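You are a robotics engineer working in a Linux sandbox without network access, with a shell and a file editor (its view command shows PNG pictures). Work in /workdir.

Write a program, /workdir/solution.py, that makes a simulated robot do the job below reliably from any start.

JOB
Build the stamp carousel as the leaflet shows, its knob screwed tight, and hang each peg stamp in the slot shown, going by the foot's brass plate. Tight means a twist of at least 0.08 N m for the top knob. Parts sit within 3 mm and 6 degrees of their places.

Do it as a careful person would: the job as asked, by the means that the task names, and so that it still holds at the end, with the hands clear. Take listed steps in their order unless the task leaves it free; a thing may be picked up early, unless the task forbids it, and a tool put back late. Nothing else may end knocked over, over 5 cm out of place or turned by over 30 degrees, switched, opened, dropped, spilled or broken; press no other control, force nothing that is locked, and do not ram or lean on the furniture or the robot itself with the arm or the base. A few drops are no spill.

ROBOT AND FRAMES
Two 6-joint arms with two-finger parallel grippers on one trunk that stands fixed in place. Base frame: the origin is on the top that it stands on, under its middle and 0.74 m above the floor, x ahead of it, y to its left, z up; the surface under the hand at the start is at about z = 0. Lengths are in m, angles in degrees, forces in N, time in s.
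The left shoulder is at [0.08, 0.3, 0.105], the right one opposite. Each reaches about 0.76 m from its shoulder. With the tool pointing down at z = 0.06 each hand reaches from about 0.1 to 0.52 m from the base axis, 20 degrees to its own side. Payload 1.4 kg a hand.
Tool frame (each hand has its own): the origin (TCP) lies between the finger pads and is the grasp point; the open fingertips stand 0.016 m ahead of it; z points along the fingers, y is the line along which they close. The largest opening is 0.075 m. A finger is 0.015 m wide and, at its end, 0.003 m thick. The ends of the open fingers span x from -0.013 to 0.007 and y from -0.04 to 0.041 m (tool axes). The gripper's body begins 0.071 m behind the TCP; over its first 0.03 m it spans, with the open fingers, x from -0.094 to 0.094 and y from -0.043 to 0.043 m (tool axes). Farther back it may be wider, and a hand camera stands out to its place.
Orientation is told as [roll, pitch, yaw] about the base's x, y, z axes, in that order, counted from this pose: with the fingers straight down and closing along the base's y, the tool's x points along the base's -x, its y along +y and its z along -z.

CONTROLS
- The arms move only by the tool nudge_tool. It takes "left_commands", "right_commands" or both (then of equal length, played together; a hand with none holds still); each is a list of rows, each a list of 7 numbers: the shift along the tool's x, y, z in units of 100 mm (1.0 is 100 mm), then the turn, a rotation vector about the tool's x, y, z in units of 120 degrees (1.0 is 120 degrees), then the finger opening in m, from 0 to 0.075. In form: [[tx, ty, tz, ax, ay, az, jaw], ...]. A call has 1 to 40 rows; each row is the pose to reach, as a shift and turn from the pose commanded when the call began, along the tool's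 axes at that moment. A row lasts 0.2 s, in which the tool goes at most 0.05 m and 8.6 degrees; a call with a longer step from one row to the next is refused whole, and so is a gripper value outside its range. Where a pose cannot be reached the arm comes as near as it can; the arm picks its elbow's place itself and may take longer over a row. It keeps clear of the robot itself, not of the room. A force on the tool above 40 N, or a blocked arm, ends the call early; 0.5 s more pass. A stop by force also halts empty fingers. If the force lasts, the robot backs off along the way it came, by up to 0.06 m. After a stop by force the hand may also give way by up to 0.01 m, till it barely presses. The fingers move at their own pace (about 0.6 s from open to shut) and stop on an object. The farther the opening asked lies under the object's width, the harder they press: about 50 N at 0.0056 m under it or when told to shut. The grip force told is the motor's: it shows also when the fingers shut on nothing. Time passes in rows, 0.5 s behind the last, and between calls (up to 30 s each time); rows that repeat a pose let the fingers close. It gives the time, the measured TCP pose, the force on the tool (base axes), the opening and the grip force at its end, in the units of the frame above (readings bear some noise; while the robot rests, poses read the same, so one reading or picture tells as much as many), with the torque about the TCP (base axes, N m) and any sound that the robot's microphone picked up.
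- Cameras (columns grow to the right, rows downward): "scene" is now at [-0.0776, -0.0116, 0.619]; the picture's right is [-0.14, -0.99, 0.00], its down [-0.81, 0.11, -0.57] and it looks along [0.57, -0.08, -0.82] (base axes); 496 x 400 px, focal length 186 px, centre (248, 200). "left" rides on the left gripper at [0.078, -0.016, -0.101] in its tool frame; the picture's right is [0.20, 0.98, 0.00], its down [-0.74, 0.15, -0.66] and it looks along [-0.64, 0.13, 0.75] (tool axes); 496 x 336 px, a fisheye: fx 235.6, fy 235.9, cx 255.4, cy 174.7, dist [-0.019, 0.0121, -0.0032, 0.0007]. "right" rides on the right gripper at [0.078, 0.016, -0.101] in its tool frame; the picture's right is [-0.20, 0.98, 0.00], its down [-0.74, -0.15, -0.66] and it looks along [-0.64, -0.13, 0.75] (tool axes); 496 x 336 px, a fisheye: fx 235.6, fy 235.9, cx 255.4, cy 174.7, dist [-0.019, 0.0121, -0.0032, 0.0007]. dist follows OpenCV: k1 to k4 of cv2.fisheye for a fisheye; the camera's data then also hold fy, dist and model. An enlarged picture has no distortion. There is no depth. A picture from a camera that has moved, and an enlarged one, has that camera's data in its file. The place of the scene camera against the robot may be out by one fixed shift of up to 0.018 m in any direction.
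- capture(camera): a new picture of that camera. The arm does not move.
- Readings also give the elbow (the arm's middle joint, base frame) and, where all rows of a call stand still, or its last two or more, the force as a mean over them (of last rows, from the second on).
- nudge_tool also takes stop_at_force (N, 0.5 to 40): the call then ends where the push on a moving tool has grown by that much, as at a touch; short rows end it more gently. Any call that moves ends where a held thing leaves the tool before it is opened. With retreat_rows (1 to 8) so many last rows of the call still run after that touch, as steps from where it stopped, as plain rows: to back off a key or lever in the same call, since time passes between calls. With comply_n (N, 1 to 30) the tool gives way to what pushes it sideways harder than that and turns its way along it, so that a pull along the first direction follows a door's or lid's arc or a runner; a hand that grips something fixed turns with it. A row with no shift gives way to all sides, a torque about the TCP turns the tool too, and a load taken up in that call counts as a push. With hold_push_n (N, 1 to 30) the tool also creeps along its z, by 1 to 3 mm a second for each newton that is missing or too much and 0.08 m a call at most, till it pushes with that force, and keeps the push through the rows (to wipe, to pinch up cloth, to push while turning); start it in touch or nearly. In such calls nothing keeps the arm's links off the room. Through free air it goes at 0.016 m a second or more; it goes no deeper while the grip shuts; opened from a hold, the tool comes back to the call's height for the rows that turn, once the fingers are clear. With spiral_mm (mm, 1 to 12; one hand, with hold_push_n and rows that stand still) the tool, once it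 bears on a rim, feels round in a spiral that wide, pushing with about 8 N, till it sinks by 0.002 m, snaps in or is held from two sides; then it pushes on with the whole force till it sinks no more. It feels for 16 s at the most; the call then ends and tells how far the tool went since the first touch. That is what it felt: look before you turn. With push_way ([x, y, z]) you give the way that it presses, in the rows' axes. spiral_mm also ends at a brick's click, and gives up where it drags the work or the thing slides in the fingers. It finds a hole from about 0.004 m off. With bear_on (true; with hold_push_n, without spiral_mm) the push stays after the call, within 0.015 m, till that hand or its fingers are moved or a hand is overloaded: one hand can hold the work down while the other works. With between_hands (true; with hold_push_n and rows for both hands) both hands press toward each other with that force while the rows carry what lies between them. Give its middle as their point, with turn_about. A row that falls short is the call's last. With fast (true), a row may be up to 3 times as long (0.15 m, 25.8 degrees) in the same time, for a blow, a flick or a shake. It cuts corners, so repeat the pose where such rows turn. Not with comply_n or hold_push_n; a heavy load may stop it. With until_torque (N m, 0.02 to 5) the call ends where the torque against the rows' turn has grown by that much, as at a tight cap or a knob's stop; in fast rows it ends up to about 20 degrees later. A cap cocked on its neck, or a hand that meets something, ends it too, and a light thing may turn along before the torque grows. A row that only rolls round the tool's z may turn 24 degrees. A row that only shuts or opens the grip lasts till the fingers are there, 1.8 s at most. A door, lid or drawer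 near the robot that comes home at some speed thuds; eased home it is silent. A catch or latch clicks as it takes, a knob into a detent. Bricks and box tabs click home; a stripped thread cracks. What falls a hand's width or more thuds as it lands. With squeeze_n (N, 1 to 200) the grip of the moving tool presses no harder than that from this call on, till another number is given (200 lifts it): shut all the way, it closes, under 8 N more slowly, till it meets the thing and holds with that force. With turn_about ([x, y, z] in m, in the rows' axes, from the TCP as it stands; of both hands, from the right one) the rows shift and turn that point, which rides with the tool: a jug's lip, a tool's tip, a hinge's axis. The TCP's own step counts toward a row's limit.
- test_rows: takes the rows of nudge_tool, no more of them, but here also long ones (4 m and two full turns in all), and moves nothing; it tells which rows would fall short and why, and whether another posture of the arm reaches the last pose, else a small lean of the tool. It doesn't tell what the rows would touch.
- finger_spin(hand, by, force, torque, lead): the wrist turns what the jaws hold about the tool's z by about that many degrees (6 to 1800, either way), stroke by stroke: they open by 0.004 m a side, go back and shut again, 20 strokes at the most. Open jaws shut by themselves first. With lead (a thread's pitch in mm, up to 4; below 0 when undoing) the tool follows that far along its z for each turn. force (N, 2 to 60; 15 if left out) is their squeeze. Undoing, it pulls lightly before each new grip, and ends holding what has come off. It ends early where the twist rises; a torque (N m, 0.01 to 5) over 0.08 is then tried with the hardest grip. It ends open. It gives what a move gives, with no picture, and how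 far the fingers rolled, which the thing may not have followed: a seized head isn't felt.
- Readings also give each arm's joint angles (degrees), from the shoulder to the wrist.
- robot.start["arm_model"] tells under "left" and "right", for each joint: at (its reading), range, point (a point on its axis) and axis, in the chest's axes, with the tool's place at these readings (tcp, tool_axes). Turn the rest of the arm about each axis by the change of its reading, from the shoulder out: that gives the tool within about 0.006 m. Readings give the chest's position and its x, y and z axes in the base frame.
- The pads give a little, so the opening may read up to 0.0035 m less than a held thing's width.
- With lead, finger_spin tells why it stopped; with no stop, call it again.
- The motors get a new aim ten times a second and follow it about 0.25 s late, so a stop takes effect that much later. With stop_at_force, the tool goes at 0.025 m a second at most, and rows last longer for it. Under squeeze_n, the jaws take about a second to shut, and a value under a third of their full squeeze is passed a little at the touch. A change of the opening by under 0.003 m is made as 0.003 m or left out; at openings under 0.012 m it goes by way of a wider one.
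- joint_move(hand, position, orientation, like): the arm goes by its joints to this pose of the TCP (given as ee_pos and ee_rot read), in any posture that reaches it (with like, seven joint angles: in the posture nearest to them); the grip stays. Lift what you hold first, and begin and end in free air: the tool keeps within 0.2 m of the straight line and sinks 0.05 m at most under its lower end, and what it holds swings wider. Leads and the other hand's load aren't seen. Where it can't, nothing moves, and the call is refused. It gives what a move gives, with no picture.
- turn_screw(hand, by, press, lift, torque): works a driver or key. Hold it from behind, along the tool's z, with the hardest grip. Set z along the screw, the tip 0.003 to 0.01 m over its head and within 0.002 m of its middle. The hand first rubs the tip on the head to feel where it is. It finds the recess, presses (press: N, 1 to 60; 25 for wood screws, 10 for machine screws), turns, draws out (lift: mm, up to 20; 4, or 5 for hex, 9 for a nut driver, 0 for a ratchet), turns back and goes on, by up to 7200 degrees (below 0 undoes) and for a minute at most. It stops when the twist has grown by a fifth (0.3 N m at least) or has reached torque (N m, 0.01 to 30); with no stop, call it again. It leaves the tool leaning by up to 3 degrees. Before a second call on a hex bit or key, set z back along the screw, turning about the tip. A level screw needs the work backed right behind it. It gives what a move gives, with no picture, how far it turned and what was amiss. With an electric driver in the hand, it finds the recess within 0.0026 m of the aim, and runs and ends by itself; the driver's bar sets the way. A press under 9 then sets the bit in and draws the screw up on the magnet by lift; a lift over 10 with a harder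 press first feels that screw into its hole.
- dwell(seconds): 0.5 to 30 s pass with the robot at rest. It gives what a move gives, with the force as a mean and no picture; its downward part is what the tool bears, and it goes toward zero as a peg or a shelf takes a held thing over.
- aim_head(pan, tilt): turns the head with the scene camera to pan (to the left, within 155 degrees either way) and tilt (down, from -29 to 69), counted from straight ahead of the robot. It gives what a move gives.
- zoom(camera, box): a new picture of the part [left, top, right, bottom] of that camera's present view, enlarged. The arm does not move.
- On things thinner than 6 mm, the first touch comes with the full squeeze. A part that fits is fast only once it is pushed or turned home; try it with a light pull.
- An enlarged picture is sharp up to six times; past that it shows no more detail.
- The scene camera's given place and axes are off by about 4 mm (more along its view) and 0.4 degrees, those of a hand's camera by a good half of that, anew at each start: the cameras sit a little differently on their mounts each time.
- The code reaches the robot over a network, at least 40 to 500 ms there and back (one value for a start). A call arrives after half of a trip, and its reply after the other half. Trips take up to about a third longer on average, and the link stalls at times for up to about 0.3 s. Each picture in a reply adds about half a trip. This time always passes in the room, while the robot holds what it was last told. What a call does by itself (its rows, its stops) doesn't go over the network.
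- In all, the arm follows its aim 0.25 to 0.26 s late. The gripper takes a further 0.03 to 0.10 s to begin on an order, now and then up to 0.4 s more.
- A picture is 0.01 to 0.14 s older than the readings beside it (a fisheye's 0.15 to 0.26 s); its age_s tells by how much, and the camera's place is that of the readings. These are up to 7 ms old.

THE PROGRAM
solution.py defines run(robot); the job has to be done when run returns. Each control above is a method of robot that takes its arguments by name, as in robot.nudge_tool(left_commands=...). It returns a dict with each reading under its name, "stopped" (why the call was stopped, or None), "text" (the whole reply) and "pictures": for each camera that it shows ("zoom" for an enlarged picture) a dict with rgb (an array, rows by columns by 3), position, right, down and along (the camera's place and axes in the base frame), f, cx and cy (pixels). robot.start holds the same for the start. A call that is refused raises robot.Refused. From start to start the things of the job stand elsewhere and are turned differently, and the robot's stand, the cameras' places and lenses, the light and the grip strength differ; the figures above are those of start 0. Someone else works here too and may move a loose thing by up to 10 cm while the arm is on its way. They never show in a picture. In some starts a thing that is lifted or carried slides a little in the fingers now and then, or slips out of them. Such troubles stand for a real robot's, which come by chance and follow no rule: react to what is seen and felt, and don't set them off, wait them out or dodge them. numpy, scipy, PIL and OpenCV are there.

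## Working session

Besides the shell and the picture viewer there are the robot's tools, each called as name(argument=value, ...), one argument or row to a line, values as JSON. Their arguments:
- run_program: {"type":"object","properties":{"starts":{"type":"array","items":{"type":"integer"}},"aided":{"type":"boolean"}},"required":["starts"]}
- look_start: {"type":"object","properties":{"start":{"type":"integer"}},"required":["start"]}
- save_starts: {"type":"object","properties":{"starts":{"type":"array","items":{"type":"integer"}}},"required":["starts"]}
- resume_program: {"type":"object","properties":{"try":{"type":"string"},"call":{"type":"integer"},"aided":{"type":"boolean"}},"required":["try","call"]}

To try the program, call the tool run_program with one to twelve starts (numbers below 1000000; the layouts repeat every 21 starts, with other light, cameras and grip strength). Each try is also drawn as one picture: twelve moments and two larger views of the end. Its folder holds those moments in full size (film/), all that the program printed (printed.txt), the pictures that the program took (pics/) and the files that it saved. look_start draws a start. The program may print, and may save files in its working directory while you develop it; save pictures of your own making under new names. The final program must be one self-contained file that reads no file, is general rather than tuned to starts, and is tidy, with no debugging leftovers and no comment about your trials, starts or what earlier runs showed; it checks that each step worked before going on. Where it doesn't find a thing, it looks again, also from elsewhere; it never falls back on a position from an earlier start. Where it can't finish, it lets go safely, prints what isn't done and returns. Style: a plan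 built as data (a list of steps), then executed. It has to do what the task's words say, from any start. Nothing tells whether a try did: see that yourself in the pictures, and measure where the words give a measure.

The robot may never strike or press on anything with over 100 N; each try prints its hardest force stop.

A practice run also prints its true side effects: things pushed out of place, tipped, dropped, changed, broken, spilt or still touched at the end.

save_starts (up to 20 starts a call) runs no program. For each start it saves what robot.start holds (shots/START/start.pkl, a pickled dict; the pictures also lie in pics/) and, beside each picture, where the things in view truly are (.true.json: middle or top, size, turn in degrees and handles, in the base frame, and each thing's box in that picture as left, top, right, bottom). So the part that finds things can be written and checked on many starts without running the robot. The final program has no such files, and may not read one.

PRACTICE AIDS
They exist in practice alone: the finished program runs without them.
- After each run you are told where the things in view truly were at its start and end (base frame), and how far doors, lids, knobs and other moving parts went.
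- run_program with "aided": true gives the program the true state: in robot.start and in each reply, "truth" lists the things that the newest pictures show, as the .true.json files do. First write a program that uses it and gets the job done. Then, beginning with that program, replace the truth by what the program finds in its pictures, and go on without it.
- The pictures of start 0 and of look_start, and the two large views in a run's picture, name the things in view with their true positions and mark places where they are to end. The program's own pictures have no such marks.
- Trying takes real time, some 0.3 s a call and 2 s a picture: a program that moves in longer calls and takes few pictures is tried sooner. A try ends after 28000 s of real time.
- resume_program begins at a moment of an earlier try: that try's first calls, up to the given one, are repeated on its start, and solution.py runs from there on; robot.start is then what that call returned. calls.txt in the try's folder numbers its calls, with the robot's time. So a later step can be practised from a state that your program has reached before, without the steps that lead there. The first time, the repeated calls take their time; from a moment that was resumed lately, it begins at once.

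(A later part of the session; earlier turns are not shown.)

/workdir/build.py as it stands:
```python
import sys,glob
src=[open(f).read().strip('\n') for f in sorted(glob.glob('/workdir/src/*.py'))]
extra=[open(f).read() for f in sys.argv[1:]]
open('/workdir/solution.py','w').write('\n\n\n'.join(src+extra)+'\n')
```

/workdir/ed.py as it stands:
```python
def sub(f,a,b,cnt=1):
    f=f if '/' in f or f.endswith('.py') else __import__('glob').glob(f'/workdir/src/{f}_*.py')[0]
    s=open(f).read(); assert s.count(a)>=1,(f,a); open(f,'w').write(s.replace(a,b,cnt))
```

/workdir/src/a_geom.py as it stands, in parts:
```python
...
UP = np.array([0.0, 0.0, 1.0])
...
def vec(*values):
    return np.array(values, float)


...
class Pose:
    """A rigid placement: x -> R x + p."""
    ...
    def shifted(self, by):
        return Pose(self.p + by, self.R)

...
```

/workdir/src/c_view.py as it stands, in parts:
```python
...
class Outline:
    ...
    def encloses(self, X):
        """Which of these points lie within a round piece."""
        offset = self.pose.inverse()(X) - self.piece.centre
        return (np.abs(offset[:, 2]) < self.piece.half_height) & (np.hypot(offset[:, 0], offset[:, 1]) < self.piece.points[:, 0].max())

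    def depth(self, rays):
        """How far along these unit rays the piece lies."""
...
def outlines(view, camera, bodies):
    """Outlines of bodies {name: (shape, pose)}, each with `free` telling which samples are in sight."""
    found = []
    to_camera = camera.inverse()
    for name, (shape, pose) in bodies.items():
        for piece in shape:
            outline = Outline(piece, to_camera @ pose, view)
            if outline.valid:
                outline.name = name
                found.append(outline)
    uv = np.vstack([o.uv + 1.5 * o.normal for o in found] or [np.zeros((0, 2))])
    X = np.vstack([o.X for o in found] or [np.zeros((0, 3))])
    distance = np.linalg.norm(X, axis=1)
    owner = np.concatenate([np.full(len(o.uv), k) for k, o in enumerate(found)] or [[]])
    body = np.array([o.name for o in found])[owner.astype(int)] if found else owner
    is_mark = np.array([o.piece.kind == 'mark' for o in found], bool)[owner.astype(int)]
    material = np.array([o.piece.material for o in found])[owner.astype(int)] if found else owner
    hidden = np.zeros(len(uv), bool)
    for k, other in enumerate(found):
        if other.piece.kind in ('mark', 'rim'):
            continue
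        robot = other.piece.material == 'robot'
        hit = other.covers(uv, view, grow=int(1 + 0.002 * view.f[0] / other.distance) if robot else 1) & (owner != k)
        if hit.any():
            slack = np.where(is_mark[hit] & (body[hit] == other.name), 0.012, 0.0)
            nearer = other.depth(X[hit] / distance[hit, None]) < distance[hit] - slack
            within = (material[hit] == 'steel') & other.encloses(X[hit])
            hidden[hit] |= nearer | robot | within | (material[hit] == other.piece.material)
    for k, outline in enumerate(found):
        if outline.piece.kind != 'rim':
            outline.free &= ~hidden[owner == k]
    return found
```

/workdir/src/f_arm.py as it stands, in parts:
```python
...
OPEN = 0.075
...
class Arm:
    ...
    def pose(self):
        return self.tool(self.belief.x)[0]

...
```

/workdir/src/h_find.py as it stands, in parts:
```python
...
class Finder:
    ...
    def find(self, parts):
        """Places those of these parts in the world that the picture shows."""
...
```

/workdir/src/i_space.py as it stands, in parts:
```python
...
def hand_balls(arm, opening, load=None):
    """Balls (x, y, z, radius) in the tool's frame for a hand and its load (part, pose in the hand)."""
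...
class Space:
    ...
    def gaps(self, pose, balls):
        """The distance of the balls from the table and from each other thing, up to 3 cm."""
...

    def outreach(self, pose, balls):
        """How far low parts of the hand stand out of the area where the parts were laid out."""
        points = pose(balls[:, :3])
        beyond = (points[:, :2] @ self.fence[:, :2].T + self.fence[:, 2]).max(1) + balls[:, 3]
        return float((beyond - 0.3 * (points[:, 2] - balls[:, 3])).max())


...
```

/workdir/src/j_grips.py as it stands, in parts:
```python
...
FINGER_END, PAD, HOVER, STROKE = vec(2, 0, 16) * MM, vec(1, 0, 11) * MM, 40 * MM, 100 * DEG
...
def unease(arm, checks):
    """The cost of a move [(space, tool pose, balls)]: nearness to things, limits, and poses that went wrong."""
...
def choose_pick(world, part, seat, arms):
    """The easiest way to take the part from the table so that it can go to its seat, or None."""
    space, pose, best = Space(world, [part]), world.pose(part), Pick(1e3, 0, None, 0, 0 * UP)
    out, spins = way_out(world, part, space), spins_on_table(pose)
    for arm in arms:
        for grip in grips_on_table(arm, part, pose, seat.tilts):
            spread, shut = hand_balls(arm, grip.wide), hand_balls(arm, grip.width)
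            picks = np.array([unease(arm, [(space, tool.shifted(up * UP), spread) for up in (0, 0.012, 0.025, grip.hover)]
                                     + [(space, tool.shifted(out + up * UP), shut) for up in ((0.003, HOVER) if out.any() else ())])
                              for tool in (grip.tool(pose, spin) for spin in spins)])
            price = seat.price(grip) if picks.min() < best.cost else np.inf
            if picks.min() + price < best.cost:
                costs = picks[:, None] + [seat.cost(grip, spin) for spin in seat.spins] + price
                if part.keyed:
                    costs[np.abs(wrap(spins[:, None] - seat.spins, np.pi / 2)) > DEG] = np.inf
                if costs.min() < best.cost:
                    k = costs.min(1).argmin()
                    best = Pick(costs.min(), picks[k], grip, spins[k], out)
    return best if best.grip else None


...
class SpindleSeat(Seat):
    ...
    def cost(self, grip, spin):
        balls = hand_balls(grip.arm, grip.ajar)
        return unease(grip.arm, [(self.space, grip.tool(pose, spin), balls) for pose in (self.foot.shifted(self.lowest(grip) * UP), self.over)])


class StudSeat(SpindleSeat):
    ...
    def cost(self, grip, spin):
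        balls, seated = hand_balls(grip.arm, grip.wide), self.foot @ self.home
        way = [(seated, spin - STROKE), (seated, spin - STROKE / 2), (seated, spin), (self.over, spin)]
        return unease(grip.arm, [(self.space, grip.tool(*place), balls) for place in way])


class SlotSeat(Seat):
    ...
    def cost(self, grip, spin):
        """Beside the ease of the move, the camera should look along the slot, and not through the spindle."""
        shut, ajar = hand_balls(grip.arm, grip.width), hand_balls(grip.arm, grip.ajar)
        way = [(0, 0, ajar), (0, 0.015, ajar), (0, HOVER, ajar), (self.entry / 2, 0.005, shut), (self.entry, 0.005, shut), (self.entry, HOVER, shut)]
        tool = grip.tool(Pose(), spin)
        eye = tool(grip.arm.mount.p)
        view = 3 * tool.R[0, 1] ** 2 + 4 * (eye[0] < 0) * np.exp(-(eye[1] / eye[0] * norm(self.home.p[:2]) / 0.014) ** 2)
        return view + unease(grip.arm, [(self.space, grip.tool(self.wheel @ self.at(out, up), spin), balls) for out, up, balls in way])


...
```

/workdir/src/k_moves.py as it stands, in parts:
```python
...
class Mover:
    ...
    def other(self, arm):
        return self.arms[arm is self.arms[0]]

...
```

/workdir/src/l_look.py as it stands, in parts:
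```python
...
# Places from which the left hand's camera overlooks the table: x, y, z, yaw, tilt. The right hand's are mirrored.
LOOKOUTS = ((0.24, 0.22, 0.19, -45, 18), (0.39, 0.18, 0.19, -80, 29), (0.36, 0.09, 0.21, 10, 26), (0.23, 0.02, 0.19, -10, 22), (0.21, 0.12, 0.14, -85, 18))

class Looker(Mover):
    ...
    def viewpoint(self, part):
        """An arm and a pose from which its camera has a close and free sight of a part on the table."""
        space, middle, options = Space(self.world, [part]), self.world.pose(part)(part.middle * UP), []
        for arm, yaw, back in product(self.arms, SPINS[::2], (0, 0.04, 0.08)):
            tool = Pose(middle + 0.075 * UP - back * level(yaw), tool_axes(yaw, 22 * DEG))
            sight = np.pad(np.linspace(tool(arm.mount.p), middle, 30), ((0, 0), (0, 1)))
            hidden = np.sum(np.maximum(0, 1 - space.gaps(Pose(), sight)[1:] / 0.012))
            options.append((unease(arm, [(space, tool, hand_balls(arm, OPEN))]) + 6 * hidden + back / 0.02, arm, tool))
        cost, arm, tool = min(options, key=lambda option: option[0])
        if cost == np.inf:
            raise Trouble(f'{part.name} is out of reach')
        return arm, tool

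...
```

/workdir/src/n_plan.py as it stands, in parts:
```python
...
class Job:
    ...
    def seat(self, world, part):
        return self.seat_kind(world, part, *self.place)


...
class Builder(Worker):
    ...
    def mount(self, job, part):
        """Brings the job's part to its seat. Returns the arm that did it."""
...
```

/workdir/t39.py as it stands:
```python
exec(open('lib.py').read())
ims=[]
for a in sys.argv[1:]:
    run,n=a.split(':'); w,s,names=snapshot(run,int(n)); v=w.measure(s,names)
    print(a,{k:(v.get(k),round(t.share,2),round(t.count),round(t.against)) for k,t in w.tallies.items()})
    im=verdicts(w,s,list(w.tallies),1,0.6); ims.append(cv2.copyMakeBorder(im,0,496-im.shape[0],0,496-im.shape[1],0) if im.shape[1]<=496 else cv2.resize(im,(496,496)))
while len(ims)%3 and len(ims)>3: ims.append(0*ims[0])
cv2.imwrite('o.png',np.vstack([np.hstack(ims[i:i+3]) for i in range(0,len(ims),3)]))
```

```bash
cd /workdir && cat > e2.py <<'EOF'
from ed import sub
sub('c','''    hidden = np.zeros(len(uv), bool)
''','''    hidden, blends, backdrop = np.zeros(len(uv), bool), np.zeros(len(uv), bool), np.full(len(uv), np.inf)
''')
sub('c','''            slack = np.where(is_mark[hit] & (body[hit] == other.name), 0.012, 0.0)
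            nearer = other.depth(X[hit] / distance[hit, None]) < distance[hit] - slack
            within = (material[hit] == 'steel') & other.encloses(X[hit])
            hidden[hit] |= nearer | robot | within | (material[hit] == other.piece.material)
''','''            depth, own, alike = other.depth(X[hit] / distance[hit, None]), body[hit] == other.name, material[hit] == other.piece.material
            within = (material[hit] == 'steel') & other.encloses(X[hit])
            hidden[hit] |= (depth < distance[hit] - 0.012 * (own & is_mark[hit])) | robot | within | own & alike
            blends[hit] = np.where(depth < backdrop[hit], alike, blends[hit])
            backdrop[hit] = np.minimum(backdrop[hit], depth)
''')
sub('c','outline.free &= ~hidden[owner == k]','outline.free &= ~(hidden | blends)[owner == k]')
sub('c','''each with `free` telling which samples are in sight."""''','''each with `free` telling which samples are in sight and against another colour."""''')
sub('i','''    def outreach(self''','''    def screening(self, eye, point):
        """How much stands in the line of sight: 0 for nothing, 1 or more for each thing that blocks it."""
        sight = np.pad(np.linspace(eye, point, 30), ((0, 0), (0, 1)))
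        return float(np.sum(np.maximum(0, 1 - self.gaps(Pose(), sight)[1:] / 0.012)))

    def outreach(self''')
sub('l','''            sight = np.pad(np.linspace(tool(arm.mount.p), middle, 30), ((0, 0), (0, 1)))
            hidden = np.sum(np.maximum(0, 1 - space.gaps(Pose(), sight)[1:] / 0.012))
            options.append((unease(arm, [(space, tool, hand_balls(arm, OPEN))]) + 6 * hidden + back / 0.02, arm, tool))
''','''            cost = unease(arm, [(space, tool, hand_balls(arm, OPEN))]) + 6 * space.screening(tool(arm.mount.p), middle)
            options.append((cost + back / 0.02, arm, tool))
''')
sub('j','''            picks = np.array([unease(arm, [(space, tool.shifted(up * UP), spread) for up in (0, 0.012, 0.025, grip.hover)]
                                     + [(space, tool.shifted(out + up * UP), shut) for up in ((0.003, HOVER) if out.any() else ())])
                              for tool in (grip.tool(pose, spin) for spin in spins)])
''','''            tools = [grip.tool(pose, spin) for spin in spins]
            picks = np.array([unease(arm, [(space, tool.shifted(up * UP), spread) for up in (0, 0.012, 0.025, grip.hover)]
                                     + [(space, tool.shifted(out + up * UP), shut) for up in ((0.003, HOVER) if out.any() else ())])
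                              for tool in tools])
''')
sub('j','''                costs = picks[:, None] + [seat.cost(grip, spin) for spin in seat.spins] + price
''','''                screening = vec(*(space.screening(tool(arm.mount.p) + 0.016 * UP, pose(grip.pivot * UP)) for tool in tools))
                costs = (picks + 2 * screening)[:, None] + [seat.cost(grip, spin) for spin in seat.spins] + price
''')
sub('j','way = [(0, 0, ajar), (0, 0.015, ajar)','way = [(0, 0.0025, ajar), (0, 0.015, ajar)')
sub('l','(0.21, 0.12, 0.14, -85, 18))','(0.21, 0.12, 0.18, -85, 18))')
EOF
python3 e2.py && python3 t39.py 024_start6:404 024_start6:411 && cat t31.py
```

```text
024_start6:404 {'lwheel': (True, np.float64(0.61), 58, 18), 'swheel': (True, np.float64(0.92), 51, 0), 'red': (True, np.float64(1.0), 15, 0), 'orange': (True, np.float64(0.99), 50, 0), 'yellow': (True, np.float64(1.0), 67, 0), 'green': (True, np.float64(1.0), 37, 0), 'teal': (True, np.float64(1.0), 7, 0), 'black': (True, np.float64(1.0), 27, 0), 'white': (True, np.float64(0.69), 28, 7), 'sleeve1': (None, np.float64(0.0), 6, 5)}
024_start6:411 {'foot': (True, np.float64(0.98), 8, 0), 'lwheel': (None, np.float64(0.39), 23, 13), 'swheel': (True, np.float64(0.85), 91, 2), 'red': (True, np.float64(0.98), 21, 0), 'orange': (True, np.float64(0.99), 30, 0), 'yellow': (True, np.float64(1.0), 55, 0), 'green': (True, np.float64(0.99), 28, 0), 'black': (True, np.float64(0.99), 59, 1), 'white': (True, np.float64(0.7), 33, 9), 'grey': (True, np.float64(0.94), 22, 1)}
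exec(open('lib.py').read())
# offline rehearsal on real 'ready' checkpoints and on the truth of saved starts
class Fake:
    def __init__(s,st): s.start=pickle.load(open(f'shots/{st}/start.pkl','rb'))
def rehearse(k,label):
    w=k.world; out=[]; t0=time.time()
    k.set_aside=lambda part: aside(part)
    def aside(b):
        for arm,s in k.spare_seats(b):
            p=choose_pick(w,b,s,[arm])
            if p: out.append(f'[{b.name}@{k.from_foot(b)*1e3:.0f}->{s.home.p[:2]} {p.cost:.0f}]'); w.lay(b,s.home,0,0); return
        out.append(f'[{b.name} STUCK]'); w.forget(b)
    plan=[[j for j in s if w.parts[j.choices[0]].known] for s in make_plan()]
    k.make_room(plan); out.append('(%.0fs)'%(time.time()-t0))
    for step in plan:
        for job in k.in_order(step):
            part=k.part_for(job)
            while job.seat(w,part).blockers(): aside(job.seat(w,part).blockers()[0])
            seat=job.seat(w,part); p=choose_pick(w,part,seat,k.arms)
            out.append(f'{part.name}:NONE' if not p else f'{part.name[:4]}:{p.grip.arm.name[0]}{p.grip.tilt/DEG:.0f},c{p.cost:.0f}/{p.crowding:.0f}'+'out'*int(p.way_out.any()))
            w.put(part,seat.parent,seat.home,np.zeros(6))
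    print(label,'%.0fs'%(time.time()-t0),' '.join(out),flush=True)
for a in sys.argv[1:]:
    if a.isdigit():
        st=int(a); w=World(Fake(st)); T=truth(st); k=Builder(w)
        for n,p in T.items(): w.lay(w.parts[n],p if w.parts[n].keyed else Pose(p.p),0,0)
        w.fence=fence_around([p.p[:2] for p in T.values()]+[(0.3,-0.33)])
        for arm in k.arms: assert route(Space(w),arm,arm.pose,parking(arm),hand_balls(arm,OPEN))
    else:
        run,n=a.split(':'); w=World(Replay(run)); set_state(w,pickle.load(open(f'runs/{run}/ck{n}.pkl','rb'))); k=Builder(w)
    rehearse(k,a)
```

```bash
cd /workdir && cat > e3.py <<'EOF'
from ed import sub
sub('c','''    hidden, blends, backdrop = np.zeros(len(uv), bool), np.zeros(len(uv), bool), np.full(len(uv), np.inf)
''','''    hidden, nearest_alike, nearest_wheel = np.zeros(len(uv), bool), np.full(len(uv), np.inf), np.full(len(uv), 10.0)
''')
sub('c','''            depth, own, alike = other.depth(X[hit] / distance[hit, None]), body[hit] == other.name, material[hit] == other.piece.material
            within = (material[hit] == 'steel') & other.encloses(X[hit])
            hidden[hit] |= (depth < distance[hit] - 0.012 * (own & is_mark[hit])) | robot | within | own & alike
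            blends[hit] = np.where(depth < backdrop[hit], alike, blends[hit])
            backdrop[hit] = np.minimum(backdrop[hit], depth)
''','''            depth, slack = other.depth(X[hit] / distance[hit, None]), 0.012 * (is_mark[hit] & (body[hit] == other.name))
            hidden[hit] |= (depth < distance[hit] - slack) | robot | (material[hit] == 'steel') & other.encloses(X[hit])
            nearest_alike[hit] = np.minimum(nearest_alike[hit], np.where(material[hit] == other.piece.material, depth, np.inf))
            if other.piece.kind == 'plate':
                nearest_wheel[hit] = np.minimum(nearest_wheel[hit], depth)
    hidden |= nearest_alike <= nearest_wheel
''')
sub('c','~(hidden | blends)[owner == k]','~hidden[owner == k]')
EOF
python3 e3.py && python3 t39.py 024_start6:404 024_start6:411 && python3 t31.py 024_start5:39 024_start7:39
```

```text
024_start6:404 {'lwheel': (True, np.float64(0.91), 39, 0), 'swheel': (True, np.float64(0.93), 33, 0), 'red': (True, np.float64(1.0), 15, 0), 'orange': (True, np.float64(0.99), 48, 0), 'yellow': (True, np.float64(1.0), 68, 0), 'green': (True, np.float64(0.99), 36, 0), 'teal': (True, np.float64(1.0), 8, 0), 'black': (True, np.float64(1.0), 14, 0), 'white': (True, np.float64(0.68), 27, 7), 'sleeve1': (False, np.float64(0.0), 7, 6)}
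024_start6:411 {'foot': (True, np.float64(0.98), 8, 0), 'lwheel': (True, np.float64(1.0), 8, 0), 'swheel': (True, np.float64(0.95), 77, 1), 'red': (True, np.float64(0.97), 21, 0), 'orange': (True, np.float64(0.99), 30, 0), 'yellow': (True, np.float64(1.0), 55, 0), 'green': (True, np.float64(0.99), 28, 0), 'black': (True, np.float64(0.99), 55, 1), 'white': (True, np.float64(0.73), 33, 7), 'grey': (True, np.float64(0.91), 23, 2)}
024_start5:39 10s (3s) coll:l22,c7/0 slee:l34,c5/0 lwhe:r34,c1/0 gree:l30,c6/0 red:r22,c4/0 teal:l22,c5/0 purp:l22,c4/0 oran:l22,c5/0 blue:l22,c5/0 yell:l30,c5/0 pink:l30,c5/0 slee:l28,c1/0 swhe:l28,c1/0 grey:l30,c7/0 whit:r22,c4/0 brow:l36,c5/0 blac:r22,c4/0 coll:l28,c3/0 knob:r34,c1/0
024_start7:39 9s (3s) coll:l28,c7/0 slee:l28,c4/0 lwhe:r34,c1/0 teal:l22,c7/1 gree:l22,c5/0 oran:l22,c5/0 red:r22,c4/0 blue:l22,c5/0 yell:l30,c5/0 purp:l22,c4/0 pink:l22,c4/0 slee:l34,c1/0 swhe:r28,c1/0 whit:r22,c4/0 brow:r30,c6/0 blac:r30,c5/0 grey:r30,c8/0 coll:l28,c3/0 knob:l30,c0/0
```

```bash
cd /workdir && python3 build.py dev.py && cat > ov.sh <<'EOF'
#!/bin/bash
# ov.sh run-prefix: overview of troubles
for d in runs/$1_start*; do echo "== $d $(grep -c DONE $d/dev.txt) done, $(tail -n 400 $d/dev.txt | grep -o '^[0-9]* ' | tail -1) calls"; grep 'FAILED\|PRINT\|^find.*@\|CRASH\|Error' $d/dev.txt | grep -v 'is built' | cut -c1-${2:-170}; done
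EOF
chmod +x ov.sh
```

```text
(no output)
```

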